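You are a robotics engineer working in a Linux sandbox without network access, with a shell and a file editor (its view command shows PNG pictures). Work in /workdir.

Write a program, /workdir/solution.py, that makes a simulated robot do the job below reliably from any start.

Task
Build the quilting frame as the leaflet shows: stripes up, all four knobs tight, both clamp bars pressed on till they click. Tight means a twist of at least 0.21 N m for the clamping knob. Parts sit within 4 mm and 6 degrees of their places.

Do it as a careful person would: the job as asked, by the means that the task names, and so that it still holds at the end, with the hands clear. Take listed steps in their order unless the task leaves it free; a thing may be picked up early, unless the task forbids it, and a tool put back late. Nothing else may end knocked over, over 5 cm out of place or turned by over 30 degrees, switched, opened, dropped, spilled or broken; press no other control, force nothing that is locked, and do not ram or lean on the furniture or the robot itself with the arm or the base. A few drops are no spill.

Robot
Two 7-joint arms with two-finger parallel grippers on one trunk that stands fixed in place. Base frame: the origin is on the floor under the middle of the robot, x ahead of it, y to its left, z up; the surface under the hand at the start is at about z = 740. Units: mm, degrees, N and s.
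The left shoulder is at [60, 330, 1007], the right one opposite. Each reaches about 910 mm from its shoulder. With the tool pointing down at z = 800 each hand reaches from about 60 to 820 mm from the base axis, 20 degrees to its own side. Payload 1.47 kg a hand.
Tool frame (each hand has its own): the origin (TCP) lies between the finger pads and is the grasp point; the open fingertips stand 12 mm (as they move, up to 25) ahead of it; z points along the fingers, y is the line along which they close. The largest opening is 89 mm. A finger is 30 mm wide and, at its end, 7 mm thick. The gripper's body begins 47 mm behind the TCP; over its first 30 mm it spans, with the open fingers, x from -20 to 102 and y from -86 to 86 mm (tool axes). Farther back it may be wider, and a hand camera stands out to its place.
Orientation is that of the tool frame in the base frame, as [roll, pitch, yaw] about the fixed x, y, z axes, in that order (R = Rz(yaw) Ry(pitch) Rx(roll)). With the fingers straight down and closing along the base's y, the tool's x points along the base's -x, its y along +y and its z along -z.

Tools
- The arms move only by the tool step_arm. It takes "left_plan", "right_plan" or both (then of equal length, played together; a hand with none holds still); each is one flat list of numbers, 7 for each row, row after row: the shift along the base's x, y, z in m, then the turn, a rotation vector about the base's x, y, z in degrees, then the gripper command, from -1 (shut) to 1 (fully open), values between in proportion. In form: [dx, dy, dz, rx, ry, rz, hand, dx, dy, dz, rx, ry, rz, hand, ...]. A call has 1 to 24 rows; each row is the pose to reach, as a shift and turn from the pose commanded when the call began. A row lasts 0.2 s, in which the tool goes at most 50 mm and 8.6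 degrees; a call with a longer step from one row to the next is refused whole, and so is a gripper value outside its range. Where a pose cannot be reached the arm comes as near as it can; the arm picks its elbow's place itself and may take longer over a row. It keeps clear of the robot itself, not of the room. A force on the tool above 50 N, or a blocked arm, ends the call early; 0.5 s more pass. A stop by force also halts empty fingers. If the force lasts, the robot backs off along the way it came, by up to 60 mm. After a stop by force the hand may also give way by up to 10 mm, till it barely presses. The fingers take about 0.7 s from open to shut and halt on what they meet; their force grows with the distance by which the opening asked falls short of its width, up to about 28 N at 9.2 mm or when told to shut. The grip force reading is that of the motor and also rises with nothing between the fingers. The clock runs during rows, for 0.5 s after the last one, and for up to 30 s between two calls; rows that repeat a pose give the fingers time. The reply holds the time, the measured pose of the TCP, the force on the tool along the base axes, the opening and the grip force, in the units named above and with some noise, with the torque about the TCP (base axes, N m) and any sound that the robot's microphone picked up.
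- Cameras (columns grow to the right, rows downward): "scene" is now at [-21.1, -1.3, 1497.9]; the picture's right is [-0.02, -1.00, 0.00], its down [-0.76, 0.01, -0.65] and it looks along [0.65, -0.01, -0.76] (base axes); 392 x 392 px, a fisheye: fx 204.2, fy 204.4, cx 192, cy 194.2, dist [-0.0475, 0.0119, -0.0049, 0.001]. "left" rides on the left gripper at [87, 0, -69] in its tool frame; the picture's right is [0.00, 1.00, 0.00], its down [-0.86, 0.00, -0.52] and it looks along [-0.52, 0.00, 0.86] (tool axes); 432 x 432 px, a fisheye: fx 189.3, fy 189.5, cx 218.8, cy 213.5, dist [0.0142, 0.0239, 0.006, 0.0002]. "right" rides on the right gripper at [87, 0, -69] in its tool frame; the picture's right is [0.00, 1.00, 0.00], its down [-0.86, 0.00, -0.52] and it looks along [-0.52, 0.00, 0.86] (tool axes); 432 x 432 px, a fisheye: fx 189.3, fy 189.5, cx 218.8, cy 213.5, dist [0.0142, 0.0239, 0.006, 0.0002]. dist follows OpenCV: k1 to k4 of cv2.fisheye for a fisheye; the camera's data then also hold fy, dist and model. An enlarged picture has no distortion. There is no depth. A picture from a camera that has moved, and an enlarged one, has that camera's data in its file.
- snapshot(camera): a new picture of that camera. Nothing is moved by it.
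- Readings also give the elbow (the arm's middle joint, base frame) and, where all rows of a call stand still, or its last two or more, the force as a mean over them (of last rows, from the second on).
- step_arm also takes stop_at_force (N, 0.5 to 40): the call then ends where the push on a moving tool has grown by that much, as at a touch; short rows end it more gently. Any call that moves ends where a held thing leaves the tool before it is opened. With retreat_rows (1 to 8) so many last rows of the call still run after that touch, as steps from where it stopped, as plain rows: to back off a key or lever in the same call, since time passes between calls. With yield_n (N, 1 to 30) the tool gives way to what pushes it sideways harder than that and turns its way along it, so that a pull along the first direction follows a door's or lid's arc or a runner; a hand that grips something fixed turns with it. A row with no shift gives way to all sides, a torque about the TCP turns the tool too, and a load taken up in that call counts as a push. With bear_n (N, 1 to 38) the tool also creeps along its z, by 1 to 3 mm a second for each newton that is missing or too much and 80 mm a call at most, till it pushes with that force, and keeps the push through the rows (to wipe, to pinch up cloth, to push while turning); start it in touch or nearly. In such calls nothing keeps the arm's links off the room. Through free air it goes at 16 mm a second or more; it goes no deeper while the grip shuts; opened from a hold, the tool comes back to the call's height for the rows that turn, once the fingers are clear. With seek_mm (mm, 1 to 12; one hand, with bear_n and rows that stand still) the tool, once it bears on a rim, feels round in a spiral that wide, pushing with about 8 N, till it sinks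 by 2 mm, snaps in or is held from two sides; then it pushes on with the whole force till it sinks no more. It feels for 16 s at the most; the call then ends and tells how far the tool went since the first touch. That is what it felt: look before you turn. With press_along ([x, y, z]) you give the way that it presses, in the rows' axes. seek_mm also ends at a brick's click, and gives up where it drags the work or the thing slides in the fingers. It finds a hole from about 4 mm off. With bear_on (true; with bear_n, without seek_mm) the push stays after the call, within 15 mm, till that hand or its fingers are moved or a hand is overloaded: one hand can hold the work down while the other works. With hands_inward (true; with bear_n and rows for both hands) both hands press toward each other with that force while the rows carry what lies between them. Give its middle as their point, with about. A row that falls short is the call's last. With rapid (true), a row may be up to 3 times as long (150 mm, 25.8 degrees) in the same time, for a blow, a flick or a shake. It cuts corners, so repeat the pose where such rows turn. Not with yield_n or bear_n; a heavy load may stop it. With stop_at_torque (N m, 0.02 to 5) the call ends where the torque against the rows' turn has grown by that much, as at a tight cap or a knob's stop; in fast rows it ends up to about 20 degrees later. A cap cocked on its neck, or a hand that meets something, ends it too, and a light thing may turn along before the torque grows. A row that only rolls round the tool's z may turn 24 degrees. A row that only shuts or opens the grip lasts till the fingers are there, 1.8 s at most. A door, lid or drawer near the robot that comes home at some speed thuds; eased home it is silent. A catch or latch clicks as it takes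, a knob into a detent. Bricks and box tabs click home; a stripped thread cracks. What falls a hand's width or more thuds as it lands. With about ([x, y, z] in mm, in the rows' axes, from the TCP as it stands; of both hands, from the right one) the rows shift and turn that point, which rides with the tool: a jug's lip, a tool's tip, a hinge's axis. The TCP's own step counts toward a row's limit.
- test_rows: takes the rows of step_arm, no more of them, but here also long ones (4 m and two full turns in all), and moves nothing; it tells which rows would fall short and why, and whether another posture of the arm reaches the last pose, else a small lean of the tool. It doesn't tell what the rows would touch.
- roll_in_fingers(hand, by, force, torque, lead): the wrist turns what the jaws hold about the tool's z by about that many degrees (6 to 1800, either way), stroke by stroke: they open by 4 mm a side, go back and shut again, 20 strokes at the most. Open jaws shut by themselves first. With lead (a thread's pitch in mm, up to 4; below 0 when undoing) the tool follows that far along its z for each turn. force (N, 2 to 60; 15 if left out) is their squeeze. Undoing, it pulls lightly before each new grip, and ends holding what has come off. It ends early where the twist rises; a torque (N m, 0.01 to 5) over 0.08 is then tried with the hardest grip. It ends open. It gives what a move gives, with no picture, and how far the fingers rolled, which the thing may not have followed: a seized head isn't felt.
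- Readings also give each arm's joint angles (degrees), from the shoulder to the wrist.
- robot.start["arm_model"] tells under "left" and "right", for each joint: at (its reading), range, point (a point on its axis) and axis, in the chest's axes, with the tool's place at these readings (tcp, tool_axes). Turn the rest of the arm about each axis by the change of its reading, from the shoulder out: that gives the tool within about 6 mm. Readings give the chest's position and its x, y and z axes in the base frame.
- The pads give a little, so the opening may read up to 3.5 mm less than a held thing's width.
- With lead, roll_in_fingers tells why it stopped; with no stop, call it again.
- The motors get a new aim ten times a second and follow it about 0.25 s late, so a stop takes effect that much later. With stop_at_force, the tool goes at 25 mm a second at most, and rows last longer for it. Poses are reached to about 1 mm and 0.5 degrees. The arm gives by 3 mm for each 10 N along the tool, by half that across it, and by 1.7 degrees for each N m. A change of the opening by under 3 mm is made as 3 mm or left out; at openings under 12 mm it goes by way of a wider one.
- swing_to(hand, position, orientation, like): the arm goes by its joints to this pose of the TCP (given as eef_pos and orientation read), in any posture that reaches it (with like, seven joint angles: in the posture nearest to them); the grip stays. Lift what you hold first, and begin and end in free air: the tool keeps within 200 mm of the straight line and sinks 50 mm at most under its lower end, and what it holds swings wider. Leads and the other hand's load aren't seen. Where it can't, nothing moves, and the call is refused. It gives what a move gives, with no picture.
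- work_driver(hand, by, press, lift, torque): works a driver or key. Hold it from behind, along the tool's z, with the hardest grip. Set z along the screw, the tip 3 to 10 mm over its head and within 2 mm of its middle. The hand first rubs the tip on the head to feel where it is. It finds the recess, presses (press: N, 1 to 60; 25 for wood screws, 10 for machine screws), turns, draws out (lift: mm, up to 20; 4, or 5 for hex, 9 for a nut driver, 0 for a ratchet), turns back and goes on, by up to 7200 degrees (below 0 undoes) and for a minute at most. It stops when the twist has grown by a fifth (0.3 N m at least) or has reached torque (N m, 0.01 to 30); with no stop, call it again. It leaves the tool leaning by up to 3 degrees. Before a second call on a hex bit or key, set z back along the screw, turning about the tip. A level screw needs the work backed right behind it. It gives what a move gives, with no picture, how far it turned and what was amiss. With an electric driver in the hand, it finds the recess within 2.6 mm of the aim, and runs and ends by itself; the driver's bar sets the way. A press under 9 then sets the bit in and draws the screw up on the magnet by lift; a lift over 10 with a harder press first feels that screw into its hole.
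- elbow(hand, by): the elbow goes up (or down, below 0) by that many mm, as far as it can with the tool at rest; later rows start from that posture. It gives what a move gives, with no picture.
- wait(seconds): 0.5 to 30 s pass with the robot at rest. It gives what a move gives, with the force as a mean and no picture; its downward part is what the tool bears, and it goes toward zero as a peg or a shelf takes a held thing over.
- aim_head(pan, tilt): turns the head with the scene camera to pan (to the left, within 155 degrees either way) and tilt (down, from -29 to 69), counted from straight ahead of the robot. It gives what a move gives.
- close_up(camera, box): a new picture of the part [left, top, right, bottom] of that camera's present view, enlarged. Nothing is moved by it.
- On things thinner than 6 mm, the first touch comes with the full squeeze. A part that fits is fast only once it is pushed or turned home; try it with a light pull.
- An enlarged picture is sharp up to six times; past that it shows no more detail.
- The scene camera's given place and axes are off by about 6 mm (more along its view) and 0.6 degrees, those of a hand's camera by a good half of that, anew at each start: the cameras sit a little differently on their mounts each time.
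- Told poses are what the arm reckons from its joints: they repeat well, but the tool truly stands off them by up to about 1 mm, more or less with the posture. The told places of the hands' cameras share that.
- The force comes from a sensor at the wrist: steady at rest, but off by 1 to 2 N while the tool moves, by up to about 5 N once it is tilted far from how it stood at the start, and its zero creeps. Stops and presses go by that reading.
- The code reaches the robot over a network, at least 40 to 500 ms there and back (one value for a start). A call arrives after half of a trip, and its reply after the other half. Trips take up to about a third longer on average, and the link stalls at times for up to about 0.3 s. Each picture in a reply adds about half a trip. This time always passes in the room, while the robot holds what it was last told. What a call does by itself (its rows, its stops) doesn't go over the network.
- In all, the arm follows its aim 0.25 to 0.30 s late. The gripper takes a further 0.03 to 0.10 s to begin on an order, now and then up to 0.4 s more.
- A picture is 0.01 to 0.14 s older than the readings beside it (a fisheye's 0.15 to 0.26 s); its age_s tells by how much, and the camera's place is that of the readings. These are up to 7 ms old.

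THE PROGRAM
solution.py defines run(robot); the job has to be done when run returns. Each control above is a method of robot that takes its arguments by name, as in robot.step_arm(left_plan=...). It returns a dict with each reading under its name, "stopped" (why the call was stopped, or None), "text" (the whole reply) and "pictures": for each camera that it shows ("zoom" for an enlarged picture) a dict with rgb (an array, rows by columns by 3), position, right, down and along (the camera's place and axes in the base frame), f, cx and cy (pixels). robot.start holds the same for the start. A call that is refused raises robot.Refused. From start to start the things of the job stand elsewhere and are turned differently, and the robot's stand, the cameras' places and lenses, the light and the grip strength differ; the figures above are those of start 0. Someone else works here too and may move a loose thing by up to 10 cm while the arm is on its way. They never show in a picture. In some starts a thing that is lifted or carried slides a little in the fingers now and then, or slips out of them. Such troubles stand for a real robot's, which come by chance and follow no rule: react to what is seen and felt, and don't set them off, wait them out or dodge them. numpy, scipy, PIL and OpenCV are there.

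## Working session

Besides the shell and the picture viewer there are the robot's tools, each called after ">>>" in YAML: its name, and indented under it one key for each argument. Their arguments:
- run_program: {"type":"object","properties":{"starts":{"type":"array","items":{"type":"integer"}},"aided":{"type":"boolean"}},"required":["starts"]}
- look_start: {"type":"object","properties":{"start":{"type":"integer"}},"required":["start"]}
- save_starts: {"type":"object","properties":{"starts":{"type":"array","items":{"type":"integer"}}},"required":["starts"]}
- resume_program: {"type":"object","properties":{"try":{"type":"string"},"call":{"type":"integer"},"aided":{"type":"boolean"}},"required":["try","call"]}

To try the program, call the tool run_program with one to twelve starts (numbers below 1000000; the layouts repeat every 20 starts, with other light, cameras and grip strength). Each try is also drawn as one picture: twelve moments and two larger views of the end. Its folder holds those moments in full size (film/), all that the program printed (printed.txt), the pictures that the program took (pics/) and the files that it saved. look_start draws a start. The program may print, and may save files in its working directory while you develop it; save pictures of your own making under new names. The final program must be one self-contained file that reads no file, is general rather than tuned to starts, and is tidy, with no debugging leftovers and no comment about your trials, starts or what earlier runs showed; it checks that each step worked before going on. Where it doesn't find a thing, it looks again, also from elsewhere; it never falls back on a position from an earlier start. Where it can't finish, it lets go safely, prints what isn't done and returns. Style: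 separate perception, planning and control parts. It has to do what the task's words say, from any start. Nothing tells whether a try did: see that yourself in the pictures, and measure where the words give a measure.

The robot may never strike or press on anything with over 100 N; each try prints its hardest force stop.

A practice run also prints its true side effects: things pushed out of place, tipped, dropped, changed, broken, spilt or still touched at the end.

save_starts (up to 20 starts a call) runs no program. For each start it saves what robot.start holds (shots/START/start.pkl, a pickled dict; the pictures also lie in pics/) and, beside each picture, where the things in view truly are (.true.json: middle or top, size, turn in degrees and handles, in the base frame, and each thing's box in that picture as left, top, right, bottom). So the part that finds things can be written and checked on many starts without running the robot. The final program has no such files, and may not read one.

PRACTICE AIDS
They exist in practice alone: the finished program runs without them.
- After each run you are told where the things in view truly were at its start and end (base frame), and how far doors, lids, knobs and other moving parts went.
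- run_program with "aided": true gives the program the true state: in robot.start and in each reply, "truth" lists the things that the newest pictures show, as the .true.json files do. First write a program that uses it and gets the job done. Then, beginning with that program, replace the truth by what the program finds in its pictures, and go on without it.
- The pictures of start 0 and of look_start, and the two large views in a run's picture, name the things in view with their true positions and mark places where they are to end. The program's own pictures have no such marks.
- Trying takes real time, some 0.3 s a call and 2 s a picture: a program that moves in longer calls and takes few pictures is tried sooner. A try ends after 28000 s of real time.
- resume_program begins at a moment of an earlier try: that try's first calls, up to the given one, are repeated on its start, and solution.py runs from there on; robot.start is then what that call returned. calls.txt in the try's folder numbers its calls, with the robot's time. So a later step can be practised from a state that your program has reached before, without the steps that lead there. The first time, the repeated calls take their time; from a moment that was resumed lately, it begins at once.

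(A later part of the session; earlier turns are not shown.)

```bash
cd /workdir; cat src/c_planning.py
```

```text
# ======================================================================================
# Planning: the frame, free room, grasps and ways
# ======================================================================================

SIDES = {"left": 1, "right": -1}
DOWN = turn(Y, 180)                 # the tool pointing down, its camera toward the robot
WRIST_RANGE = 160.0                 # how far the last joint is turned either way
HALF_TABLE = 590.0                  # the hands stay this near to the middle of the mat
ELBOW_ROOM = 425.0                  # and the right elbow this near, as a wall runs along that end of the table
LOOKING_OPENING = 50.0
SHOULDERS = {side: np.array([60, 330 * sign, 1007]) for side, sign in SIDES.items()}
COLUMNS = [prism(circle(160, x, y, 12), TABLE_TOP, z + 80, GREY, 60) for x, y, z in SHOULDERS.values()]


@dataclass(eq=False)
class Slot:
    """The place of one part, in the base's own axes."""
    kind: Kind
    seat: np.ndarray
    entry: float        # how far above its seat the part first meets its guide
    stop: float         # how far above its seat it comes to rest before it is screwed or pressed home
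    guide: Shape        # what it goes into or onto
    perch: tuple = ()   # a shift from the seat that sets the part on the rail beside its guide
    filled: bool = False
    fast: bool = False  # its part has been screwed tight or has clicked

    @property
    def shape(self):
        return self.kind.shape.at(self.seat)

    def lies_on(self, other):
        mine, theirs = self.shape.points[:, :2], other.shape.points[:, :2]
        shared = np.minimum(mine.max(0), theirs.max(0)) - np.maximum(mine.min(0), theirs.min(0))
        return self.seat[2, 3] > other.seat[2, 3] and (shared > 0).all()


def frame_slots():
    """All places, in the order of the leaflet."""
    def legs(xs, ys):
        return union(LEG.shape.at(shift(x, y, 49)) for x in xs for y in ys)

    xs, ys, lengthwise = (-72, 72), (-115, 115), turn(Z, 90)
    rails = {x: shift(x, 0, 88) @ lengthwise for x in xs}
    return ([Slot(LEG, shift(x, y, 49), 16, 0, BASE.shape) for x in xs for y in ys]
            + [Slot(SHORT_RAIL, shift(0, y, 76), 34, 0, legs(xs, [y])) for y in ys]
            + [Slot(LONG_RAIL, rails[x], 22, 0, legs([x], ys)) for x in xs]
            + [Slot(KNOB, shift(x, y, 102.5), 10, 7.5, legs([x], [y]), (0, -0.4 * y, 0)) for x in xs for y in ys]
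            + [Slot(BAR, shift(0, 0, 12) @ rails[x], 8, 2, LONG_RAIL.shape.at(rails[x]), (0, 10, 8)) for x in xs])


class Scene:
    """What is known of the table: the frame so far, the loose parts and the things around them."""

    def __init__(self, base):
        self.base, self.mat = base, Thing(MAT, placed(base.pose, [*base.position[:2], MAT_TOP]))
        self.slots, self.loose, self.props = frame_slots(), [], []

    def seat(self, slot):
        return self.base.pose @ slot.seat

    def open_slots(self, kind):
        return [slot for slot in self.slots if slot.kind is kind and not slot.filled]

    def frame(self):
        """The base with the parts fitted so far, in its own axes."""
        return BASE.shape + union(slot.shape for slot in self.slots if slot.filled)

    def topmost(self):
        """The filled slots that no other fitted part lies on."""
        filled = [slot for slot in self.slots if slot.filled]
        return [slot for slot in filled if not any(other.lies_on(slot) for other in filled)]

    def things(self, but=None):
        fitted = [Thing(slot.kind, self.seat(slot)) for slot in self.slots if slot.filled]
        return [thing for thing in [self.base] + fitted + self.props + self.loose if thing is not but]

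    def rise(self, slot, pose):
        """How far the highest end of a part is above its seat in the slot."""
        local = inverse(self.seat(slot)) @ pose
        ends = slot.kind.shape.points * [1, 1, 0]
        return carry(local, ends)[:, 2].max() if slot.kind is not KNOB else local[2, 3]

    def slot_around(self, part):
        """The open slot that a part has already entered, if any."""
        for slot in self.open_slots(part.kind):
            offset = part.position - self.seat(slot)[:3, 3]
            askew = abs(part.pose[:3, 0] @ self.seat(slot)[:3, 1]) if part.kind.symmetry == 180 else 0
            if length(offset[:2]) < 4 and offset[2] < slot.entry - 1.5 and tilt(part.pose) < 10 and askew < 0.05:
                return slot
        return None


def cloud(points, margin):
    """Points, each with the room that it needs."""
    return np.c_[points, np.broadcast_to(margin, len(points))]


@lru_cache(maxsize=None)
def hand_cloud(opening, closed):
    """The hand as it closes from one opening to another; the fingertips may come nearest to things."""
    points = hand_shape(opening).points + (fingertip(closed) - fingertip(opening)) * Z
    return cloud(points, np.interp(fingertip(closed) - points[:, 2], [0, 6, 40, 80], [0.8, 2.5, 4, 7]))


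class Room:
    """What the hand and its load have to keep clear of."""

    def __init__(self, scene, but=None):
        shapes = [thing.shape for thing in scene.things(but) + [scene.mat]] + COLUMNS
        self.solids = [shape.solids for shape in shapes]
        self.low, self.high = (np.array([end(shape.points, 0) for shape in shapes]) for end in (np.min, np.max))
        self.middle = scene.mat.position[1]

    def clear(self, pose, body, spare=0.0):
        points, margin = carry(pose, body[:, :3]), body[:, 3] + spare
        if (points[:, 2] - margin).min() < TABLE_TOP or abs(points[:, 1] - self.middle).max() > HALF_TABLE:
            return False
        most = margin.max()
        near = (self.low < points.max(0) + most).all(1) & (self.high > points.min(0) - most).all(1)
        for index in np.flatnonzero(near):
            close = np.flatnonzero(points[:, 2] < self.high[index, 2] + most)
            close = close[((points[close] > self.low[index] - most) & (points[close] < self.high[index] + most)).all(1)]
            if any((depth(planes, points[close]) < margin[close]).any() for planes in self.solids[index]):
                return False
        return True

    def open_to(self, pose, body):
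        """Whether the hand fits at a pose and can come to it from above."""
        return self.clear(pose, body) and all(self.clear(raised(backed(pose, 25), up), body) for up in (0, 35, 70))


def raised(pose, mm):
    return shift(0, 0, mm) @ pose


def backed(tool, mm):
    return tool @ shift(0, 0, -mm)


def lean(tool):
    return angle_between(tool[:3, 2], -Z)


def tool_pose(position, yaw, leaning=(0, 0, 0)):
    return motion(np.r_[position, leaning]) @ turn(Z, yaw) @ DOWN


def coordinates(tool):
    """A tool pose as position, lean from straight down (a rotation vector) and yaw."""
    leaning = turn_onto(-Z, tool[:3, 2])
    return np.r_[tool[:3, 3], step_of(leaning)[3:], heading(-(leaning.T @ tool)[:3, 0])]


def line(start, end, mm=45.0):
    """Tool poses from one set of coordinates to another, one for each row, easing off at both ends."""
    change = end - start
    count = int(np.ceil(max(length(change[:3]) / mm, (length(change[3:6]) + abs(change[6])) / 8) - 1e-3))
    shares = np.r_[np.arange(0.5, count), count, count] / count if count else []
    return [tool_pose(point[:3], point[6], point[3:6]) for point in start + np.outer(shares, change)]


def straight(start, goal, mm=45.0):
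    first, last = coordinates(start), coordinates(goal)
    last[6] = first[6] + wrap(last[6] - first[6])
    return line(first, last, mm)


def posture(side, tools):
    """About how far the wrist is from the shoulder, and the last joint's angle, at a tool pose (or poses)."""
    axis = tools[..., :3, 2]
    flange = tools[..., :3, 3] - 247 * axis - SHOULDERS[side]
    forearm = unit(flange * [1, 1, 0]) - 0.3 * Z
    outward = unit(forearm - axis * (forearm * axis).sum(-1, keepdims=True))
    angle = np.arctan2((outward * tools[..., :3, 1]).sum(-1), (outward * tools[..., :3, 0]).sum(-1))
    return length(flange - 76 * outward), SIDES[side] * np.degrees(angle)


def wrist_room(side, tool):
    """How much nearer the wrist may come to the other arm's shoulder."""
    wrist = tool[:3, 3] - 200 * tool[:3, 2]
    return length((wrist - SHOULDERS[side] * [1, -1, 1])[:2]) - np.interp(wrist[2], [975, 1080, 1180], [172, 190, 215])


def strain(side, tool):
    """How awkward a tool pose is for an arm; infinite out of reach."""
    stretches, room = posture(side, np.array([tool, raised(tool, 40)]))[0], wrist_room(side, raised(tool, 60))
    folded, stretched = stretches.min(), stretches.max()
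    if folded < 178 or stretched > 640 or room < 0:
        return np.inf
    return (lean(tool) / 20) ** 2 + max(stretched - 560, 230 - folded, 0) / 25 + max(50 - room, 0) / 10


def reach_cost(side, position):
    """How awkward a place is for an arm, with the tool leaning if need be."""
    leans = [0 * X] + [angle * axis for angle in (20, -20, 35, -35) for axis in (X, Y)]
    return min(40, *(strain(side, tool_pose(position + 30 * Z, 0, leaning)) for leaning in leans))


def wrist_cost(side, tool, wanted=0.0):
    angle = posture(side, tool)[1]
    return abs(angle - wanted) / 150 + max(abs(angle) - WRIST_RANGE + 15, 0) / 5


def routes(start, goal, body, room):
    """Ways up, across and down, as low as is clear: level or sloping, with the tool turning either way round."""
    def at_least(point, height):
        return np.r_[point[:2], max(point[2], height), point[3:]]

    first, last = coordinates(start), coordinates(goal)
    short, (lower, higher) = wrap(last[6] - first[6]), sorted((first[2], last[2]))
    for lowest, angle in itertools.product((higher, lower + 30, lower), (short, short - np.copysign(360, short))):
        last[6] = first[6] + angle
        for height in np.arange(lowest, higher + 260, 20):
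            leave, arrive = at_least(first, height), at_least(last, height)
            if all(room.clear(pose, body, 12) for pose in line(leave, arrive, 30)):
                yield line(first, leave) + line(leave, arrive) + line(arrive, last)
                break


def way_through(side, linkage, angles, start, stops, dip, body, room):
    """A path for an arm through these poses, or None; the last mm before each, the dip, run along the tool."""
    def leeway(tool, elbow):
        return np.array([elbow[1] - room.middle + ELBOW_ROOM, wrist_room(side, tool)])

    path = []
    for stop in stops:
        before = backed(stop, dip)
        for way in routes(start, before, body, room):
            way += [stop, stop, before] * (dip > 0)
            after = linkage.track(angles, way, leeway)
            if after is not None:
                break
        else:
            return None
        path, angles, start = path + way, after, before
    return path


def plain_stance(side, x, aside):
    """A tool pose high above the table, and the arm's joint angles there with the elbow straight up."""
    place = np.array([x, SIDES[side] * aside, 1080])
    yaw = outward_yaw(side, place)
    return tool_pose(place, yaw), np.array([SIDES[side] * wrap(180 - yaw), -23, 0, 121, 0, 82, 0])


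def home(side):
    return plain_stance(side, 400, 220)


def parking(scene, side):
    """The stance beside the mat in which an arm is out of the other's way."""
    return plain_stance(side, 350, np.clip(SIDES[side] * scene.mat.position[1] + 470, 400, 600))


def camera_at(position, yaw, leaning=(0, 0, 0)):
    """The tool pose that puts the hand's camera at a position."""
    return tool_pose(position, yaw, leaning) @ shift(*-CAMERA)


def outward_yaw(side, position):
    """The yaw at which the wrist is in the middle of its range."""
    return heading(position - SHOULDERS[side]) + 180


def look_pairs(scene, side, part, yaw):
    """Pairs of tool poses, side by side above a part, from which the camera sees it; the best first."""
    room, body = Room(scene), hand_cloud(LOOKING_OPENING, LOOKING_OPENING)
    points, others = part.shape.skin[:, 0], solids_of(scene.things(part))
    height = max(part.position[2] + 130, points[:, 2].max() + 90)
    middle = part.position[:2]
    for name, shoulder in SHOULDERS.items():
        outward = middle - shoulder[:2]
        middle = shoulder[:2] + unit(outward) * np.clip(length(outward), 250, 640 if name == side else np.inf)

    def pose_and_cost(extra, aside):
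        for up in range(0, 160, 20):
            tool = tool_pose([*middle, height + up], yaw + extra) @ shift(0, aside, 0)
            if room.clear(tool, body, 14):
                hidden = blocked(carry(tool, CAMERA), points, others, -1).mean()
                return tool, strain(side, tool) + wrist_cost(side, tool) + 10 * hidden + up / 50
        return None, np.inf

    pairs = []
    for extra, dislike in ((0, 0), (180, 3), (90, 5), (-90, 5)):
        options = [pose_and_cost(extra, aside) for aside in (-100, -50, 0, 50, 100)]
        pairs += [(dislike + abs(index - 1) + first[1] + second[1], [first[0], second[0]])
                  for index, (first, second) in enumerate(zip(options, options[2:]))]
    return [pair for cost, pair in sorted(pairs, key=lambda pair: pair[0]) if cost < np.inf]


@dataclass
class Grasp:
    cost: float
    tool: np.ndarray
    width: int
    opening: int

    @property
    def body(self):
        return hand_cloud(self.opening, self.width)


def closing_lines(part):
    """Directions along which the fingers can close on a part, each with a cost."""
    axes = part.pose[:3, :3].T
    if part.kind is KNOB:
        if abs(axes[2, 2]) > 0.985:
            return [(turn(Z, yaw)[:3, 0], 0) for yaw in range(0, 180, 15)]
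        across = unit(np.cross(axes[2], Z))
        return [(carry(turn(Z, yaw), across), cost) for yaw, cost in ((0, 0), (15, 25), (-15, 25), (90, 80))]
    lines = []
    for axis in axes[list(part.kind.grip_axes)]:
        slant = abs(90 - angle_between(axis, Z))
        lines += [(axis, 0)] * (slant < 50) + [(unit(axis * [1, 1, 0.5]), slant / 8)] * (15 < slant < 35)
        lines += [(unit(axis * [1, 1, 0]), slant / 4)] * (3 < slant < 55)
    return lines


def grasps(side, part):
    """Ways to take a part, the best first; those that leave the tool upright once the part is are liked."""
    found, points = [], part.shape.points
    for closing, cost in closing_lines(part):
        steepest = unit(closing * closing[2] - Z)
        square = angle_between(np.cross(closing, steepest), part.pose[:3, 2]) - 90
        pitches = {0, -8, 8, -15, 15, -30, 30, -45, 45, -55, 55, round(square) * (abs(square) < 25)}
        for pitch, sign in itertools.product(sorted(pitches), (1, -1)):
            tool, axis = np.eye(4), turn(closing, pitch)[:3, :3] @ steepest
            tool[:3, :3] = np.c_[np.cross(sign * closing, axis), sign * closing, axis]
            askew = min(angle_between(axis, -part.pose[:3, 2]), 90 if part.kind.symmetry == 180 else 180)
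            for rank, hold in enumerate(carry(part.pose, part.kind.holds)):
                width = int(round(np.ptp(points[length(points - hold) < 19] @ closing)))
                at_hold = backed(placed(tool, hold), fingertip(width))
                price = (cost + rank * (1 + rank / 6) + strain(side, at_hold) + wrist_cost(side, at_hold)
                         + (askew / 20) ** 2 + min(askew, 20) / 5)
                uphill = 9 * np.sign(tool[2, 0])
                bites = [(0, 4.5, 0), (0, 2.5, 1.5), (0, 0.5, 4)] + [(uphill, 3, 8), (uphill, 1, 10)] * (abs(pitch) > 5)
                found += [Grasp(price + shallow + narrow, at_hold @ shift(aside, 0, bite), width, width + 2 * gap)
                          for aside, bite, shallow in bites for gap, narrow in ((9, 0), (5, 1.2), (3, 6))]
    return sorted((grasp for grasp in found if grasp.cost < np.inf), key=lambda grasp: grasp.cost)


@dataclass
class Release:
    """Where the tool lets a part go: in a slot, or on a spot from which to take it again."""
    cost: float
    tool: np.ndarray
    opening: int
    slot: Slot | None = None


def roomy_opening(room, tool, width):
    """The widest useful opening for which the hand has room at a pose, or None."""
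    return next((width + 2 * gap for gap in (9, 5) if room.open_to(tool, hand_cloud(width + 2 * gap, width))), None)


def insertions(scene, room, side, load, width, slot):
    """Ways to put a held part (its pose is in the tool frame) into its slot, the best first."""
    is_knob = load.kind is KNOB
    tools = [scene.seat(slot) @ turn(Z, yaw) @ inverse(load.pose) for yaw in range(0, 360, load.kind.symmetry or 15)]
    if lean(tools[0]) > (10 if is_knob else 22) or length(load.position[:2]) > 56:
        return
    wound_back = SIDES[side] * 145 * is_knob
    costs = [strain(side, raised(tool, slot.entry)) + wrist_cost(side, tool, wound_back) for tool in tools]
    for index in np.argsort(costs)[:18:3] if is_knob else np.argsort(costs):
        opening = costs[index] < np.inf and roomy_opening(room, raised(tools[index], 2), width)
        if opening:
            yield Release(costs[index], tools[index], opening, slot)


def free_spots(scene, part):
    """Spots of the mat that both arms reach, well away from other things and near to the part."""
    taken = np.concatenate([thing.shape.points for thing in scene.things(part)])
    distance = KDTree(taken[taken[:, 2] < 900, :2])
    spots = carry(scene.mat.pose, [[x, y, 0] for x in range(-125, 126, 25) for y in range(-375, 376, 25)])
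    costs = [max(strain(side, tool_pose(spot + 30 * Z, 0)) for side in SIDES) + length(spot - part.position) / 150
             + max(75 - distance.query(spot[:2])[0], 0) / 5 for spot in spots]
    best = []
    for index in np.argsort(costs):
        if len(best) < 8 and all(length(spots[index] - other) > 60 for other, _ in best):
            best.append((spots[index], costs[index]))
    return best


def way_out(scene, part):
    """The short slide over the table that gives a hemmed-in part most room."""
    distance = KDTree(np.concatenate([thing.shape.points for thing in scene.things(part)]))

    def room_after(slide):
        inward = -length((part.position + slide - scene.mat.position) / [40, 100, np.inf])
        return inward + sum(min(distance.query(part.shape.points + share * slide)[0].min(), 25) for share in (0.3, 1))

    return max((35 * turn(Z, yaw)[:3, 0] for yaw in range(0, 360, 20)), key=room_after)


def trestles(scene, kind):
    """Places where a long part can lie across two fitted ones, with room for a finger under it."""
    if kind is BAR and not scene.open_slots(KNOB):
        return [scene.base.pose @ shift(0, y, 111) for y in (-115, 115)]
    if kind is LONG_RAIL and not scene.open_slots(SHORT_RAIL):
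        return [scene.base.pose @ shift(x, 0, 82) @ turn(Z, 90) for x in (-40, 0, 40)]
    return []


def set_downs(scene, room, side, load, width, spots):
    """Ways to lay a held part down, as nearly upright as the hand has room for."""
    kind, body = load.kind, cloud(load.kind.shape.points, 9)
    upright = placed(inverse(load.pose), 0)
    toward = np.cross(upright[:3, 2], -Z) if 1 < lean(upright) < 179 else X
    if kind.symmetry == 180 and lean(upright) > 120:
        toward = X * np.sign(toward[0] or 1)
    for remaining in np.arange(0, lean(upright) + 10, 10):
        attitude = turn(toward, remaining)
        if lean(attitude @ upright) > 95:
            continue
        heights = carry(attitude, body[:, :3])[:, 2]
        places = [(cost, shift(*spot - heights.min() * Z) @ turn(Z, yaw))
                  for spot, cost in spots for yaw in range(0, 360, 30)]
        places += [(0, trestle @ shift(0, 0, -heights[abs(body[:, 0]) > 60].min()) @ turn(Z, yaw))
                   for trestle in trestles(scene, kind) for yaw in (0, 180)]
        tools = np.array([place @ attitude @ inverse(load.pose) for _, place in places])
        fits = [(carry(tool, hand_cloud(width + 10, width)[::7, :3])[:, 2].min() > MAT_TOP) for tool in tools[[0, -1]]]
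        if not any(fits):
            continue
        costs = [cost + strain(side, tool) + wrist_cost(side, tool) for (cost, _), tool in zip(places, tools)]
        count = 0
        for index in np.argsort(costs):
            tool = raised(tools[index], 1.5)
            opening = costs[index] < np.inf and count < 4 and roomy_opening(room, tool, width)
            if opening and room.clear(raised(tool, 16) @ load.pose, body):
                count += 1
                yield Release(20 + remaining + costs[index], tool, opening)


def releases(scene, room, side, load, width, slot, spots):
    """Ways to get rid of a held part: into the slot if that can be done, else down for a new grip."""
    direct = insertions(scene, room, side, load, width, slot) if slot else ()
    return itertools.chain(direct, set_downs(scene, room, side, load, width, spots))


def plan_moves(scene, side, part, slot, count):
    """Some grasps that the hand has room for, each with a release; the best first."""
    room, spots, plans, tried = Room(scene, part), free_spots(scene, part), [], set()
    for grasp in grasps(side, part):
        key = tuple(np.round(grasp.tool[:3, :3], 2).ravel())
        if key in tried or not room.open_to(grasp.tool, grasp.body):
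            continue
        tried.add(key)
        load = Thing(part.kind, inverse(grasp.tool) @ part.pose)
        options = releases(scene, room, side, load, grasp.width, slot, spots)
        plans += [(grasp, release) for release in itertools.islice(options, 2)]
        if len(tried) >= count:
            break
    return sorted(plans, key=lambda plan: plan[0].cost + plan[1].cost)


def next_task(scene, kind, setbacks):
    """Which arm takes which loose part to which slot, so that the other parts of the kind go well too."""
    def option(part, slot):
        seat = scene.seat(slot)[:3, 3]
        return min((reach_cost(side, part.position) + reach_cost(side, seat) / 2 + length(seat - part.position) / 100
                    - SIDES[side] * (seat + part.position)[1] / 1000 + 8 * setbacks[part, side], side)
                   for side in SIDES)

    def urgency(pair):
        part = pair[0]
        tries = sum(setbacks[part, side] for side in SIDES)
        return tries // 2, part.position[2] < 830, tilt(part.pose) < 25, option(*pair)

    parts, slots = [part for part in scene.loose if part.kind is kind], scene.open_slots(kind)
    pairings = [list(zip(parts, order)) for order in itertools.permutations(slots)]
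    part, slot = min(min(pairings, key=lambda pairs: sum(option(*pair)[0] for pair in pairs)), key=urgency)
    return option(part, slot)[1], part, slot


def squared(hold, kind):
    """A part's pose in the tool frame once the pads have centred it and laid its nearest face flat."""
    if kind.grip_axes:
        axes = hold[:3, list(kind.grip_axes)].T
        axis = axes[abs(axes[:, 1]).argmax()]
        if abs(axis[1]) > 0.93:
            pads = shift(0, 0, 18)
            hold = pads @ turn_onto(axis, Y * np.sign(axis[1])) @ inverse(pads) @ hold
    points = carry(hold, kind.shape.points)
    between = points[(abs(points[:, 0]) < 15) & (points[:, 2] < 25), 1]
    return shift(0, -(between.min() + between.max()) / 2, 0) @ hold if len(between) else hold
```

```bash
cd /workdir; sed -n 1,380p src/d_control.py
```

```text
# ======================================================================================
# Control: the arms and the job
# ======================================================================================

ROWS_PER_CALL = 24
THREAD_PITCH = 1.25
TIGHT = 0.33                        # N m; the task asks for 0.21, and the reading is noisy
SEATED = 3.5                        # how far above its seat a part may seem to be
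SETBACKS_PER_STEP = 12
MOVES_PER_STEP = 16
SURE = 0.62                         # the support from which a fit is believed
AIMS = [(0, 0), (0, 0), (1.3, 0), (-1.3, 0), (0, 1.3), (0, -1.3), (2.6, 0), (-2.6, 0),
        (1.6, 2), (-1.6, -2), (1.6, -2), (-1.6, 2)]     # offsets along the tool's x and y, tried in turn
VIEWPOINTS = (110, 70, 0), (110, -50, -20), (0, 150, 70), (0, -110, -90)    # of the frame: back, aside and yaw


class Setback(Exception):
    """A step did not go as planned; it can be tried again after a new look."""


class Unreachable(Setback):
    """The arm has no way to a pose, and has not moved."""


class Arm:
    """One arm with its gripper and its camera."""

    def __init__(self, robot, side, readings, clicks):
        self.robot, self.side, self.readings, self.clicks = robot, side, readings, clicks
        chest = pose_from(readings["chest position"], readings["chest axes"])
        self.linkage = Linkage(readings["arm_model"][side], chest)
        self.lens = readings["pictures"][side]
        self.mount, self.correction = inverse(self.pose) @ camera_pose(self.lens), np.eye(4)
        self.cast = colour_cast(self.lens["rgb"])
        self.aim = self.pose            # the pose that the arm is told, from which it strays a little at random
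        self.asked = self.opening       # the opening that the gripper is told
        self.load = None                # the part in the fingers, its pose in the tool frame

    def reading(self, name):
        return np.array(self.readings[f"{self.side}_{name}"], float)

    @property
    def pose(self):
        pose = shift(*self.reading("eef_pos"))
        pose[:3, :3] = Rotation.from_euler("xyz", self.reading("orientation"), degrees=True).as_matrix()
        return pose

    @property
    def opening(self):
        return float(self.reading("opening"))

    @property
    def joints(self):
        return self.reading("joint angles")

    @property
    def contorted(self):
        """Whether the elbow has drifted far from its plain place above the arm."""
        return abs(self.joints[[2, 4]]).max() > 25

    @property
    def twist(self):
        """The torque that resists a clockwise turn of the tool."""
        return -self.reading("wrist_torque") @ self.pose[:3, 2]

    @property
    def holds_something(self):
        return self.asked == 0 and self.opening > 6

    @property
    def body(self):
        opening, held = round(max(self.asked, self.opening)), self.load.shape if self.load else NOTHING
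        return np.concatenate([hand_cloud(opening, opening), cloud(held.points, 3)])

    def rows(self, origin, path):
        rows = [np.r_[(pose - origin)[:3, 3] / 1000, step_of(pose @ inverse(origin))[3:],
                      min(2 * self.asked / WIDE_OPEN - 1, 1)] for pose in path]
        return {f"{self.side}_plan": np.ravel(rows).tolist()}

    def reaches(self, path):
        some = [path[index] for index in np.linspace(0, len(path) - 1, min(len(path), ROWS_PER_CALL)).astype(int)]
        try:
            return not some or "every row is in reach" in self.robot.test_rows(**self.rows(self.aim, some))["text"]
        except self.robot.Refused:
            return False

    def follow(self, path, **options):
        """Moves along tool poses, one for each row; tells whether a stop that was asked for ended it."""
        path = [self.aim] + list(path)
        for first in range(0, len(path) - 1, ROWS_PER_CALL):
            reply = self.robot.step_arm(**self.rows(path[first], path[first + 1:][:ROWS_PER_CALL]), **options)
            self.readings.update(reply)
            told = path[min(first + ROWS_PER_CALL, len(path) - 1)]
            stray = step_of(inverse(told) @ self.pose)
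            self.aim = self.pose if reply["stopped"] or length(stray) > 5 else told @ motion(0.25 * stray)
            self.clicks += [sound for sound in ("snap", "click") if sound in reply["text"]]
            if self.load and not self.holds_something:
                raise Setback(f"the {self.load.kind.name} has left the fingers")
            if reply["stopped"] and not options:
                raise Setback(reply["stopped"])
            if reply["stopped"]:
                return True
        return False

    def move(self, goal, mm=25.0):
        self.follow(straight(self.aim, goal, mm))

    def swing(self, goal, joint_angles):
        """Goes by the joints to a pose, in the posture nearest to these angles."""
        orientation = Rotation.from_matrix(goal[:3, :3]).as_euler("xyz", degrees=True)
        reply = self.robot.swing_to(hand=self.side, position=goal[:3, 3].tolist(), orientation=orientation.tolist(),
                                    like=joint_angles.tolist())
        self.readings.update(reply)
        self.aim = self.pose
        if reply["stopped"]:
            raise Setback(reply["stopped"])

    def feel(self, goal, force):
        """Goes straight to the goal, slowly at the end; tells whether a touch stopped it."""
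        start = self.aim
        way = (start - goal)[:3, 3]
        near = shift(*way * min(10 / max(length(way), 1e-6), 1)) @ goal
        return self.follow(straight(start, near, 5)[:-1] + straight(near, goal, 2), stop_at_force=force)

    def grip(self, opening):
        self.asked = opening
        self.follow([self.aim])

    def let_go(self, opening):
        """Opens the fingers; gives the part that they held, in the base frame."""
        part, self.load = Thing(self.load.kind, self.pose @ self.load.pose, 1.0), None
        self.grip(opening)
        return part

    def roll(self, angle, step=20.0, about=np.eye(4), **options):
        """Turns about the z axis of a pose in the tool frame; clockwise it follows the thread down."""
        start, count = self.aim @ about, int(np.ceil(abs(angle) / step))
        path = [start @ motion([0, 0, max(part, 0) * THREAD_PITCH / 360, 0, 0, part]) @ inverse(about)
                for part in np.linspace(0, angle, count + 1)[1:]]
        return self.follow(path, **options)

    def room_to_roll(self, direction):
        """How far the wrist can turn clockwise (1) or the other way (-1)."""
        return max(WRIST_RANGE + direction * SIDES[self.side] * self.joints[-1], 0)

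    def in_the_way(self, picture, with_load=True):
        """The solids of the hand that hide a part of a picture."""
        held = self.load.shape if self.load and with_load else NOTHING
        solids = hand_shape(round(self.opening)).solids[:8] + held.solids
        return [planes @ self.mount @ inverse(camera_pose(picture)) for planes in solids]

    def snapshot(self):
        picture = self.robot.snapshot(camera=self.side)["pictures"][self.side]
        self.cast = colour_cast(picture["rgb"]) if self.cast is None else self.cast
        return picture

    def overhead(self, picture):
        """A whole picture as a view of the table from straight above."""
        camera = camera_pose(picture) @ self.correction
        return View.overhead(picture, camera, 0 if self.cast is None else self.cast,
                             camera[:3, 3] - 60 * unit(camera[:3, 1] * [1, 1, 0]), self.in_the_way(picture))

    def close_ups(self, points, pad=14, with_load=True, widest=170):
        """Enlarged views of these points."""
        rays = carry(inverse(self.pose @ self.mount @ self.correction), points)
        rays = rays[unit(rays)[:, 2] > 0.57]
        boxes = tiles(fisheye_pixels(self.lens, rays), pad, len(self.lens["rgb"]), widest) if len(rays) else []
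        pictures = [self.robot.close_up(camera=self.side, box=box)["pictures"]["zoom"] for box in boxes]
        return [View(picture["rgb"], 0 if self.cast is None else self.cast, camera_pose(picture) @ self.correction,
                     picture["f"], (picture["cx"], picture["cy"]), length(rays).mean(),
                     self.in_the_way(picture, with_load)) for picture in pictures]


def table_spots(middle, reach):
    """A grid of places around a point."""
    return np.stack(np.meshgrid(*(np.arange(-half, half, 7.0) for half in reach)), -1).reshape(-1, 2) + middle[:2]


class Job:
    """Builds the frame part by part, with one arm at a time."""

    def __init__(self, robot):
        readings = dict(robot.start)
        self.troubles = Setback, robot.Refused, ValueError      # the last comes from a fit with nothing to go by
        self.clicks = []                # those heard since the part in hand was picked up
        self.arms = {side: Arm(robot, side, readings, self.clicks) for side in SIDES}
        self.arm = self.arms["left"]
        self.scene = Scene(Thing(BASE, shift(500, 0, MAT_TOP + 11)))
        self.setbacks = Counter()       # for each part and arm
        self.last_seen = {}             # for each kind, where one went missing
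        self.in_doubt = False           # whether the frame is to be looked over before the work goes on

    # ---- the steps of the leaflet ----

    def build(self):
        """Does the steps in their order, and looks at the result of each before going on."""
        steps = [partial(self.fit_all, PARTS[:count]) for count in range(1, len(PARTS) + 1)]
        return all(self.insist(step) for step in [self.survey] + steps)

    def insist(self, step):
        """Tries a step till it gets through, within a limit on setbacks; tells whether it did."""
        for _ in range(SETBACKS_PER_STEP):
            try:
                step()
                return True
            except self.troubles as setback:
                print(f"Setback: {setback}.")
                self.free_the_hand()
        return False

    def fit_all(self, kinds):
        """Fits the parts of these kinds that are not in their places yet."""
        for _ in range(MOVES_PER_STEP):
            if self.in_doubt:
                self.inspect()
            due = [kind for kind in kinds if self.scene.open_slots(kind)]
            if not due:
                return
            self.advance(due[0])
            self.in_doubt = not self.scene.open_slots(due[0])
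        raise Setback("the work makes no headway")

    def advance(self, kind):
        """Brings one part of a kind into its slot, or into a better position for that."""
        scene = self.scene
        if sum(part.kind is kind for part in scene.loose) < len(scene.open_slots(kind)):
            self.find_missing(kind)
        side, part, slot = next_task(scene, kind, self.setbacks)
        self.setbacks[part, side] += 1
        self.use(side)
        views = self.examine(part)
        if scene.slot_around(part):
            slot = scene.slot_around(part)
        elif grasp := self.choose_grasp(part, slot):
            self.take(part, grasp, views)
            part, slot = self.deliver(slot)
        elif self.tries(part) > 1:
            return self.drag(part)
        else:
            raise Unreachable(f"the {side} hand has no way to take a {kind.name}")
        if slot:
            self.secure(part, slot)
            self.confirm(part, slot)

    def tries(self, part):
        return sum(self.setbacks[part, side] for side in SIDES)

    def inspect(self):
        """Looks the frame over; a part that isn't seen in its place counts as loose again."""
        scene, views, unseen = self.scene, [], self.scene.topmost()
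        sides = sorted(SIDES, key=lambda side: side != self.arm.side)
        for side, (back, aside, yaw) in itertools.product(sides, VIEWPOINTS):
            if views and not unseen:
                break
            if side != self.arm.side:
                self.use(side)
            place = scene.base.position + [-back, SIDES[side] * aside, 260]
            if self.try_travel(camera_at(place, SIDES[side] * yaw), LOOKING_OPENING):
                views += self.arm.close_ups(carry(scene.base.pose, scene.frame().points), 10, widest=120)
                if not self.locate_frame(views):
                    self.find_frame()
                    raise Setback("the frame is not where it was")
                unseen = [slot for slot in unseen if not self.sits(views, slot)]
        if not views:
            raise Unreachable("the frame can't be looked at")
        self.in_doubt = False
        for slot in unseen:
            print(f"A fitted {slot.kind.name} is not seen in its place.")
            slot.filled = False
            scene.loose.append(Thing(slot.kind, scene.seat(slot)))

    def finish(self):
        """Leaves both hands empty and clear of the work."""
        self.free_the_hand()
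        for side in SIDES:
            try:
                self.park(side)
            except self.troubles as setback:
                print(f"The {side} arm is not parked: {setback}.")

    def free_the_hand(self):
        """After a setback: lays down what the hand holds and backs away from the work."""
        arm, self.in_doubt = self.arm, True
        try:
            if arm.load and arm.holds_something:
                arm.move(raised(arm.pose, 40))
                self.set_down(self.choose_release(None))
                return
        except self.troubles:
            pass
        try:
            if arm.load:
                self.last_seen[arm.load.kind], arm.load = arm.pose[:3, 3], None
                if arm.holds_something:
                    arm.feel(raised(arm.pose, MAT_TOP + 25 - arm.pose[2, 3]), 3)
            if arm.holds_something:
                arm.grip(arm.opening + 12)
            if arm.pose[2, 3] < 950:
                arm.move(raised(backed(arm.pose, 25), 25))
        except self.troubles as setback:
            print(f"The hand could not back away: {setback}.")

    # ---- moving about ----

    def direct_way(self, stops, room, dip=0.0):
        """A path through these poses that the arm can follow from its present posture, or None."""
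        arm = self.arm
        path = way_through(arm.side, arm.linkage, arm.joints, arm.aim, stops, dip, arm.body, room)
        return path if path is not None and arm.reaches(path) else None

    def way(self, stops, room, dip=0.0):
        """A path through these poses, or None; if that is what it takes, the arm first goes to its plain posture."""
        arm, (start, angles) = self.arm, home(self.arm.side)
        path = self.direct_way(stops, room, dip)
        if path is None and abs(arm.joints - angles).max() > 5:
            if way_through(arm.side, arm.linkage, angles, start, stops, dip, arm.body, room) is not None:
                self.withdraw(start, angles)
                return self.direct_way(stops, room, dip)
        return path

    def try_travel(self, goal, opening=None):
        """Goes to a pose, coming from above; tells whether there was a way."""
        arm, before = self.arm, self.arm.asked
        arm.asked = before if opening is None else opening
        path = self.way([goal], Room(self.scene))
        if path is None:
            arm.asked = before
            return False
        arm.follow(path)
        return True

    def travel(self, goal, opening=None):
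        if not self.try_travel(goal, opening):
            raise Unreachable("a pose is out of reach")

    def withdraw(self, goal, angles):
        """Brings the hand high above the work and swings the arm from there to a plain stance."""
        arm, room, middle = self.arm, Room(self.scene), home(self.arm.side)[0]
        if arm.pose[2, 3] < 1040:
            ways = (self.direct_way([middle @ turn(Z, yaw)], room) for yaw in (0, 60, -60, 120, -120))
            arm.follow(next(filter(None, ways), straight(arm.aim, raised(arm.aim, 1020 - arm.aim[2, 3]))))
        if arm.pose[2, 3] < 970:
            raise Unreachable(f"the {arm.side} arm has no way up")
        if arm.contorted and length((goal - middle)[:3, 3]) > 1:
            arm.swing(*home(arm.side))
        arm.swing(goal, angles)

    def use(self, side):
        """Puts one arm to work and parks the other."""
        for other in SIDES.keys() - {side}:
            self.park(other)
        self.arm = self.arms[side]
        if self.arm.contorted:
            self.withdraw(*home(side))

    def park(self, side):
        self.arm, (goal, angles) = self.arms[side], parking(self.scene, side)
        if length((self.arm.pose - goal)[:3, 3]) > 25 or self.arm.contorted:
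            self.withdraw(goal, angles)

    # ---- looking ----

    def survey(self):
        """Finds the base, calibrates both cameras on it and then finds everything else."""
        scene, views = self.scene, []
        self.find_base()
        for side in SIDES:
            self.use(side)
            views += self.calibrate_camera()
        scene.mat = find_mat(views) or scene.mat
        spots = table_spots(scene.mat.position + 25 * X, (240, 560))
        for kind in (LONG_RAIL, LEG, SHORT_RAIL, KNOB, BAR):
            lays = kind.lays if kind in (KNOB, BAR) else kind.lays[:1]
            found = search(views, kind, spots, [MAT_TOP - 2], lays, scene.things())
            scene.loose += [part for part in found[:kind.count] if part.score > 0.55]
        rests = search(views, REST, table_spots(scene.mat.position, (155, 430)), [MAT_TOP], REST.lays, scene.things())
        scene.props = [rest for rest in rests[:REST.count] if rest.score > 0.55]
        scene.props.append(find_leaflet(views, scene.mat, scene.things()))
```

```bash
cd /workdir; sed -n 380,727p src/d_control.py
```

```text
    def find_base(self):
        """Finds the base in wide views; where they don't show it, the hands move for the next look."""
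        scene, views = self.scene, [arm.overhead(arm.snapshot()) for arm in self.arms.values()]
        found = search(views, BASE, table_spots(np.array([500, 0]), (250, 450)), [MAT_TOP], BASE.lays, [])
        if not found or found[0].score < 0.45:
            for side, sign in SIDES.items():
                self.arm = self.arms[side]
                self.travel(tool_pose([RANDOM.uniform(330, 480), sign * RANDOM.uniform(130, 280), 1080], 0))
            raise Setback("the base is not in view")
        scene.base.pose = placed(levelled(found[0].pose), [*found[0].position[:2], MAT_TOP + 11])
        scene.mat.pose = placed(scene.base.pose, [*scene.base.position[:2], MAT_TOP])

    def calibrate_camera(self):
        """Looks at the base from several sides to learn how the camera sits; gives wide views of this side."""
        arm, base, sign = self.arm, self.scene.base, SIDES[self.arm.side]
        close, wide, arm.correction = [], [], np.eye(4)
        for back, aside, height, yaw, roll in ((150, 130, 1040, 10, 0), (60, 10, 1040, 40, 0), (30, 170, 1010, 40, 30),
                                               (10, 40, 1040, 200, 0), (40, 250, 1040, 80, 0)):
            place = np.r_[base.position[:2] + [-back, sign * aside], height]
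            if self.try_travel(camera_at(place, sign * yaw, -sign * roll * X), WIDE_OPEN):
                wide += [arm.snapshot()] if aside > 100 and not roll else []
                close += arm.close_ups(base.shape.points, 10, widest=400) if aside < 200 else []
        result = calibrate(close, base)
        if result is None:
            raise Setback("the views of the base don't agree")
        arm.correction, base.pose = result
        return [arm.overhead(picture) for picture in wide]

    def search_around(self, middle, kind, floors):
        """Candidates for a thing, from a wide view above a place."""
        poses = {side: camera_at([*middle[:2], 1060], outward_yaw(side, middle) + RANDOM.uniform(-130, 130))
                 for side in SIDES}
        self.use(min(SIDES, key=lambda side: min(strain(side, poses[side]), 40) - SIDES[side] * middle[1] / 500))
        if not self.try_travel(poses[self.arm.side]):
            return []
        known = self.scene.things() if kind in PARTS else self.scene.props
        view = self.arm.overhead(self.arm.snapshot())
        return [thing for thing in search([view], kind, table_spots(middle, (220, 220)), floors, kind.lays, known)[:3]
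                if thing.score > 0.4]

    def find_missing(self, kind):
        """Looks for a part around the place where it was last, and then all over the table."""
        scene = self.scene
        places = [scene.base.position + [x, y, 0] for y in (0, 200, -200, 380, -380) for x in (-130, 30)]
        last = self.last_seen.get(kind, scene.base.position)
        for middle in [last] + sorted(places, key=lambda place: length(place - last)):
            above_frame = length(middle[:2] - scene.base.position[:2]) < 300
            floors = [MAT_TOP - 2] + [MAT_TOP + 22, MAT_TOP + 100][:above_frame * (1 + (kind is not LEG))]
            for part in self.search_around(middle, kind, floors):
                scene.loose.append(part)
                try:
                    self.examine(part)
                    self.last_seen[kind] = part.position
                    return
                except Setback:
                    scene.loose = [other for other in scene.loose if other is not part]
        raise Setback(f"a {kind.name} is nowhere in view")

    def examine(self, part):
        """Measures a loose part and its neighbours in close views from two places; gives the views."""
        arm, scene = self.arm, self.scene
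        options = grasps(arm.side, part)
        yaw = coordinates(options[0].tool)[6] if options else outward_yaw(arm.side, part.position)
        pairs = look_pairs(scene, arm.side, part, yaw)
        for pair in pairs[min(self.tries(part) // 3, len(pairs) // 2):][:4]:
            views = []
            for tool in sorted(pair, key=lambda tool: length((tool - arm.pose)[:3, 3])):
                if self.try_travel(tool, LOOKING_OPENING):
                    views.append(arm.close_ups(part.shape.points, 24))
            if len(views) == 2:
                break
        else:
            raise Unreachable(f"the hand can't get above a {part.kind.name}")
        views, others = views[0] + views[1], solids_of(scene.things(part))
        found = pin_down(views, part, 8, others)
        if found.score < SURE:
            self.lose(part)
        part.pose = fit_resting(views, found, others)
        return views

    def lose(self, part):
        self.scene.loose.remove(part)
        self.last_seen[part.kind] = part.position
        raise Setback(f"a {part.kind.name} is not where it was")

    def watch_load(self):
        """Measures how the part sits in the fingers."""
        arm = self.arm
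        views = arm.close_ups(carry(arm.pose, arm.load.shape.points), with_load=False)
        pose, score = fit_held(views, arm.pose, arm.load, solids_of(self.scene.things()))
        if score < 0.5:
            raise Setback(f"the {arm.load.kind.name} can't be made out in the fingers")
        arm.load.pose = pose

    def locate_frame(self, views, others=()):
        """Follows the frame in close views; tells whether they show it."""
        scene = self.scene
        for mm in (4, 10):
            pose, score = fit_frame(views, scene.frame(), scene.base.pose, mm, others)
            if score > 0.55:
                scene.base.pose = pose
                return True
        return False

    def find_frame(self):
        """Looks for the frame, as far as it is built, in a wide view."""
        base = self.scene.base
        for found in self.search_around(base.position, Kind("frame", self.scene.frame(), 1, 360), [MAT_TOP])[:1]:
            yaw = wrap(2 * heading((inverse(base.pose) @ found.pose)[:3, 0])) / 2
            base.pose = placed(base.pose @ turn(Z, yaw), [*found.position[:2], base.position[2]])

    # ---- handling ----

    def choose_grasp(self, part, slot):
        """The best grasp from which the arm can bring the part to its slot or to a free spot, or None."""
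        room = Room(self.scene, part)
        plans = (plan for count in (4, 16) for plan in plan_moves(self.scene, self.arm.side, part, slot, count)[:count])
        return next((grasp for grasp, release in plans if self.way([grasp.tool, release.tool], room, 30)), None)

    def drag(self, part):
        """Slides a part that the fingers can't get around toward free room, with their closed tips on top of it."""
        arm, room, slide = self.arm, Room(self.scene, part), shift(*way_out(self.scene, part))
        points = part.shape.points
        top = points[length((points - part.position)[:, :2]) < 16, 2].max() + fingertip(0)
        tools = [tool_pose([*part.position[:2], top], yaw) for yaw in range(0, 360, 30)]
        for tool in sorted(tools, key=partial(wrist_cost, arm.side)):
            if all(room.open_to(pose, hand_cloud(0, 0)) for pose in (tool, slide @ tool)):
                if self.try_travel(raised(tool, 12), 0) and arm.feel(raised(tool, -8), 2.5):
                    arm.follow(straight(arm.aim, slide @ arm.aim, 4), bear_n=4)
                    arm.move(raised(arm.pose, 30))
                    part.pose = slide @ part.pose
                    return
        raise Unreachable(f"the {arm.side} hand can't get at a {part.kind.name}")

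    def take(self, part, grasp, views):
        """Picks a part up."""
        arm, scene = self.arm, self.scene
        hold = inverse(grasp.tool) @ part.pose
        points = carry(hold, part.kind.shape.points)
        clearing = fingertip(grasp.width) - points[abs(points[:, 0]) < 30, 2].min() + 12
        self.travel(backed(grasp.tool, clearing), grasp.opening)

        last_views, others = arm.close_ups(part.shape.points), solids_of(scene.things(part))
        check = refine(last_views, part.kind.shape, part.pose, spreads(1, 1), others)
        if support(last_views, part.kind.shape, check, others)[0] < 0.55:
            self.lose(part)
        before, part.pose = part.pose, fit_resting(views + last_views, part, others)
        tool = shift(*carry(part.pose @ inverse(before), grasp.tool[:3, 3]) - grasp.tool[:3, 3]) @ grasp.tool
        if arm.feel(tool, 4):
            if length((arm.pose - tool)[:3, 3]) > 3:
                raise Setback(f"the fingers touched something on the way to a {part.kind.name}")
            arm.move(backed(arm.pose, 1.5))
        arm.grip(0)
        if not 0.5 * grasp.width < arm.opening < grasp.width + 5:
            arm.grip(grasp.opening)
            raise Setback(f"the fingers did not close on the {part.kind.name}")
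        scene.loose.remove(part)
        self.clicks.clear()
        arm.load = Thing(part.kind, squared(inverse(arm.pose) @ part.pose, part.kind))
        arm.move(raised(arm.pose, 30), 10)
        self.watch_load()

    def choose_release(self, slot):
        arm, scene = self.arm, self.scene
        room, spots = Room(scene), free_spots(scene, Thing(arm.load.kind, arm.pose @ arm.load.pose))
        options = releases(scene, room, arm.side, arm.load, round(arm.opening), slot, spots)
        for release in itertools.islice(options, 24):
            if self.way([release.tool], room, 30):
                return release
        raise Unreachable(f"there is no place for the {arm.load.kind.name}")

    def deliver(self, slot):
        """Lets the held part go in its slot, else on a free spot; gives the part, and the slot if it is there."""
        for aim in AIMS:
            release = self.choose_release(slot)
            if release.slot is None:
                return self.set_down(release), None
            if self.insert(release, aim):
                return self.put(release), slot
        return self.set_down(self.choose_release(None)), None

    def put(self, release):
        part = self.arm.let_go(release.opening)
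        self.scene.loose.append(part)
        return part

    def set_down(self, release):
        arm = self.arm
        self.travel(raised(release.tool, 16))
        self.watch_load()
        arm.feel(raised(release.tool, -2), 2.5)
        part = self.put(release)
        arm.move(backed(arm.pose, 35), 12)
        return part

    def sight_seat(self, slot, tool):
        """The slot's seat, measured from beside the tool pose above it."""
        arm, scene = self.arm, self.scene
        room, above = Room(scene), raised(tool, slot.entry + 22)
        places = [raised(above @ shift(0, aside, 0), up) for aside in (-50, 50) for up in (0, 40, 80)]
        places = sorted((pose for pose in places if room.clear(pose, arm.body, 8)),
                        key=lambda pose: pose[2, 3] / 10 + posture(arm.side, pose)[0] / 50)
        if not any(self.try_travel(pose) for pose in places):
            raise Unreachable(f"the place of the {slot.kind.name} can't be looked at")
        views = arm.close_ups(carry(scene.seat(slot), slot.kind.shape.points), 30)
        if not self.locate_frame(views):
            raise Setback("the frame is not where it was")
        guide, seat = slot.guide.at(inverse(slot.seat)), scene.seat(slot)
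        others = [planes @ inverse(scene.base.pose) for planes in scene.frame().solids]
        seat = refine(views, guide, seat, np.array([0.5, 0.5, 0.3, 0, 0, 0.2]), others)
        if support(views, guide, seat, others)[0] < 0.3:
            raise Setback(f"the place of the {slot.kind.name} does not look right")
        return seat

    def insert(self, release, aim):
        """Lowers the held part into its slot; tells whether it went in."""
        arm, slot, scene = self.arm, release.slot, self.scene
        spin, planned = inverse(scene.seat(slot)) @ release.tool @ arm.load.pose, arm.load.pose
        slot.fast = False
        seat = self.sight_seat(slot, release.tool)
        if slot.perch:
            self.gauge(slot, release.tool)
        self.watch_load()
        if displacement(slot.kind.shape, planned, arm.load.pose) > 5:
            return False
        tool = seat @ spin @ inverse(arm.load.pose) @ shift(*aim, 0)
        self.travel(raised(tool, slot.entry + 6))
        depth_to_enter = max(slot.entry - 5, slot.stop)
        arm.feel(raised(tool, depth_to_enter if depth_to_enter > slot.stop + 3 else slot.stop - 3), 4)
        self.watch_load()
        lowest = slot.stop - 1 if slot.kind is KNOB else -np.inf
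        if not lowest < scene.rise(slot, arm.pose @ arm.load.pose) < (slot.entry + depth_to_enter) / 2 + 0.4:
            arm.move(raised(arm.pose, 16), 8)
            return False
        if slot.kind is KNOB:
            arm.roll(arm.room_to_roll(1), 8, arm.load.pose @ DOWN, stop_at_torque=0.2)
        elif depth_to_enter > slot.stop + 3:
            arm.feel(raised(arm.pose, -1 - scene.rise(slot, arm.pose @ arm.load.pose)), 6)
        return True

    def gauge(self, slot, tool):
        """Touches the held part down on the rail beside its guide, which tells how deep it sits in the fingers."""
        arm, scene = self.arm, self.scene
        beside = shift(*scene.base.pose[:3, :3] @ slot.perch) @ tool
        self.travel(raised(beside, 14))
        if not any(arm.feel(raised(beside, -beyond), 4) for beyond in (6, 14)):
            raise Setback(f"the {slot.kind.name} did not meet the rail")
        part = arm.pose @ arm.load.pose
        arm.load.pose = inverse(arm.pose) @ raised(part, slot.perch[2] - scene.rise(slot, part))
        arm.move(raised(arm.pose, 24), 12)

    def secure(self, part, slot):
        """Brings a part that has entered its slot home."""
        if slot.fast and self.scene.rise(slot, part.pose) < SEATED:
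            return
        if part.kind is KNOB:
            self.screw_down(part, slot)
        elif part.kind is BAR:
            self.press_down(part, slot, 36, (0, -50, 50))
        elif self.scene.rise(slot, part.pose) > SEATED:
            self.press_down(part, slot, 12, (0,))
        slot.fast = part.kind in (KNOB, BAR)
        self.clicks.clear()

    def screw_down(self, knob, slot):
        """Turns a knob on its stud, stroke by stroke, till it is tight."""
        arm, seat = self.arm, self.scene.seat(slot)
        place = np.r_[knob.position[:2], seat[2, 3] + fingertip(30) - 2.5]
        if length(arm.pose[:3, 3] - place) > 20:
            self.travel(tool_pose(place + 40 * Z, outward_yaw(arm.side, place)), 44)
        for _ in range(12):
            arm.move(tool_pose(place, coordinates(arm.aim)[6]), 10)
            arm.roll(-arm.room_to_roll(-1), 23)
            slack = arm.twist
            arm.grip(0)
            if not 26 < arm.opening < 34:
                arm.grip(44)
                raise Setback("the fingers did not close on the knob")
            firm = 0
            if arm.roll(arm.room_to_roll(1), stop_at_torque=0.15):
                for _ in range(min(20, int(arm.room_to_roll(1) / 4))):
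                    arm.roll(4)
                    firm = firm + 1 if arm.twist - slack > TIGHT else 0
                    if firm == 2:
                        break
            arm.grip(44)
            if firm == 2:
                knob.pose = placed(knob.pose, [*place[:2], seat[2, 3]])
                return
        raise Setback("the knob does not get tight")

    def press_down(self, part, slot, force, offsets):
        """Presses on a part with the closed fingertips, at one place after another till it clicks."""
        arm, seat = self.arm, self.scene.seat(slot)
        top, rise = part.kind.shape.points[:, 2].max() + fingertip(0), self.scene.rise(slot, part.pose)
        yaw = min((heading(seat[:3, 0]) + half for half in (0, 180)),
                  key=lambda yaw: abs(wrap(yaw - coordinates(arm.pose)[6])))
        for offset in offsets:
            tool = tool_pose(carry(seat, [offset, 0, top]), yaw)
            above = raised(tool, rise + 12)
            arm.move(raised(arm.pose, max((above - arm.pose)[2, 3], 0)))
            self.travel(above, 0)
            if not arm.feel(raised(tool, -6), 4):
                raise Setback(f"the fingertips did not meet the {part.kind.name}")
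            arm.follow([arm.aim] * 12, bear_n=force)
            arm.aim = arm.pose
            arm.move(above)
            if self.clicks:
                break
        if part.kind is BAR and not self.clicks:
            raise Setback("the clamp bar does not click")
        part.pose = raised(part.pose, -rise)

    def confirm(self, part, slot):
        """Looks whether a part sits in its slot, from above it and if need be from beside it."""
        arm, scene, views = self.arm, self.scene, []
        arm.move(raised(arm.pose, max(part.shape.points[:, 2].max() + 55 - arm.pose[2, 3], 0)))
        if arm.asked == 0:
            arm.grip(LOOKING_OPENING)
        above = arm.aim
        for aside in (0, 60, -60):
            if aside == 0 or self.try_travel(raised(above, 25) @ shift(0, aside, 0)):
                views += arm.close_ups(part.shape.points, 20)
                if self.locate_frame(views, slot.kind.shape.at(scene.seat(slot)).solids) and self.sits(views, slot):
                    scene.loose.remove(part)
                    slot.filled = True
                    return
        raise Setback(f"the {part.kind.name} does not sit in its place")

    def sits(self, views, slot):
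        """Whether the views show a part seated in the slot."""
        scene = self.scene
        rest = BASE.shape + union(other.shape for other in scene.slots if other.filled and other is not slot)
        spread, others = np.array([0.6, 0.6, 3, 1, 1, 0.5]), rest.at(scene.base.pose).solids
        pose, score = best_fit(views, slot.kind.shape, [scene.seat(slot)] * 2, spread, others)
        return score > 0.55 and scene.rise(slot, pose) < SEATED


def run(robot):
    job = Job(robot)
    try:
        job.build()
    finally:
        job.finish()
    undone = Counter(slot.kind.name for slot in job.scene.slots if not slot.filled)
    print("Not done: " + ", ".join(f"{count} x {name}" for name, count in undone.items()) if undone
          else "The quilting frame is built.")
```

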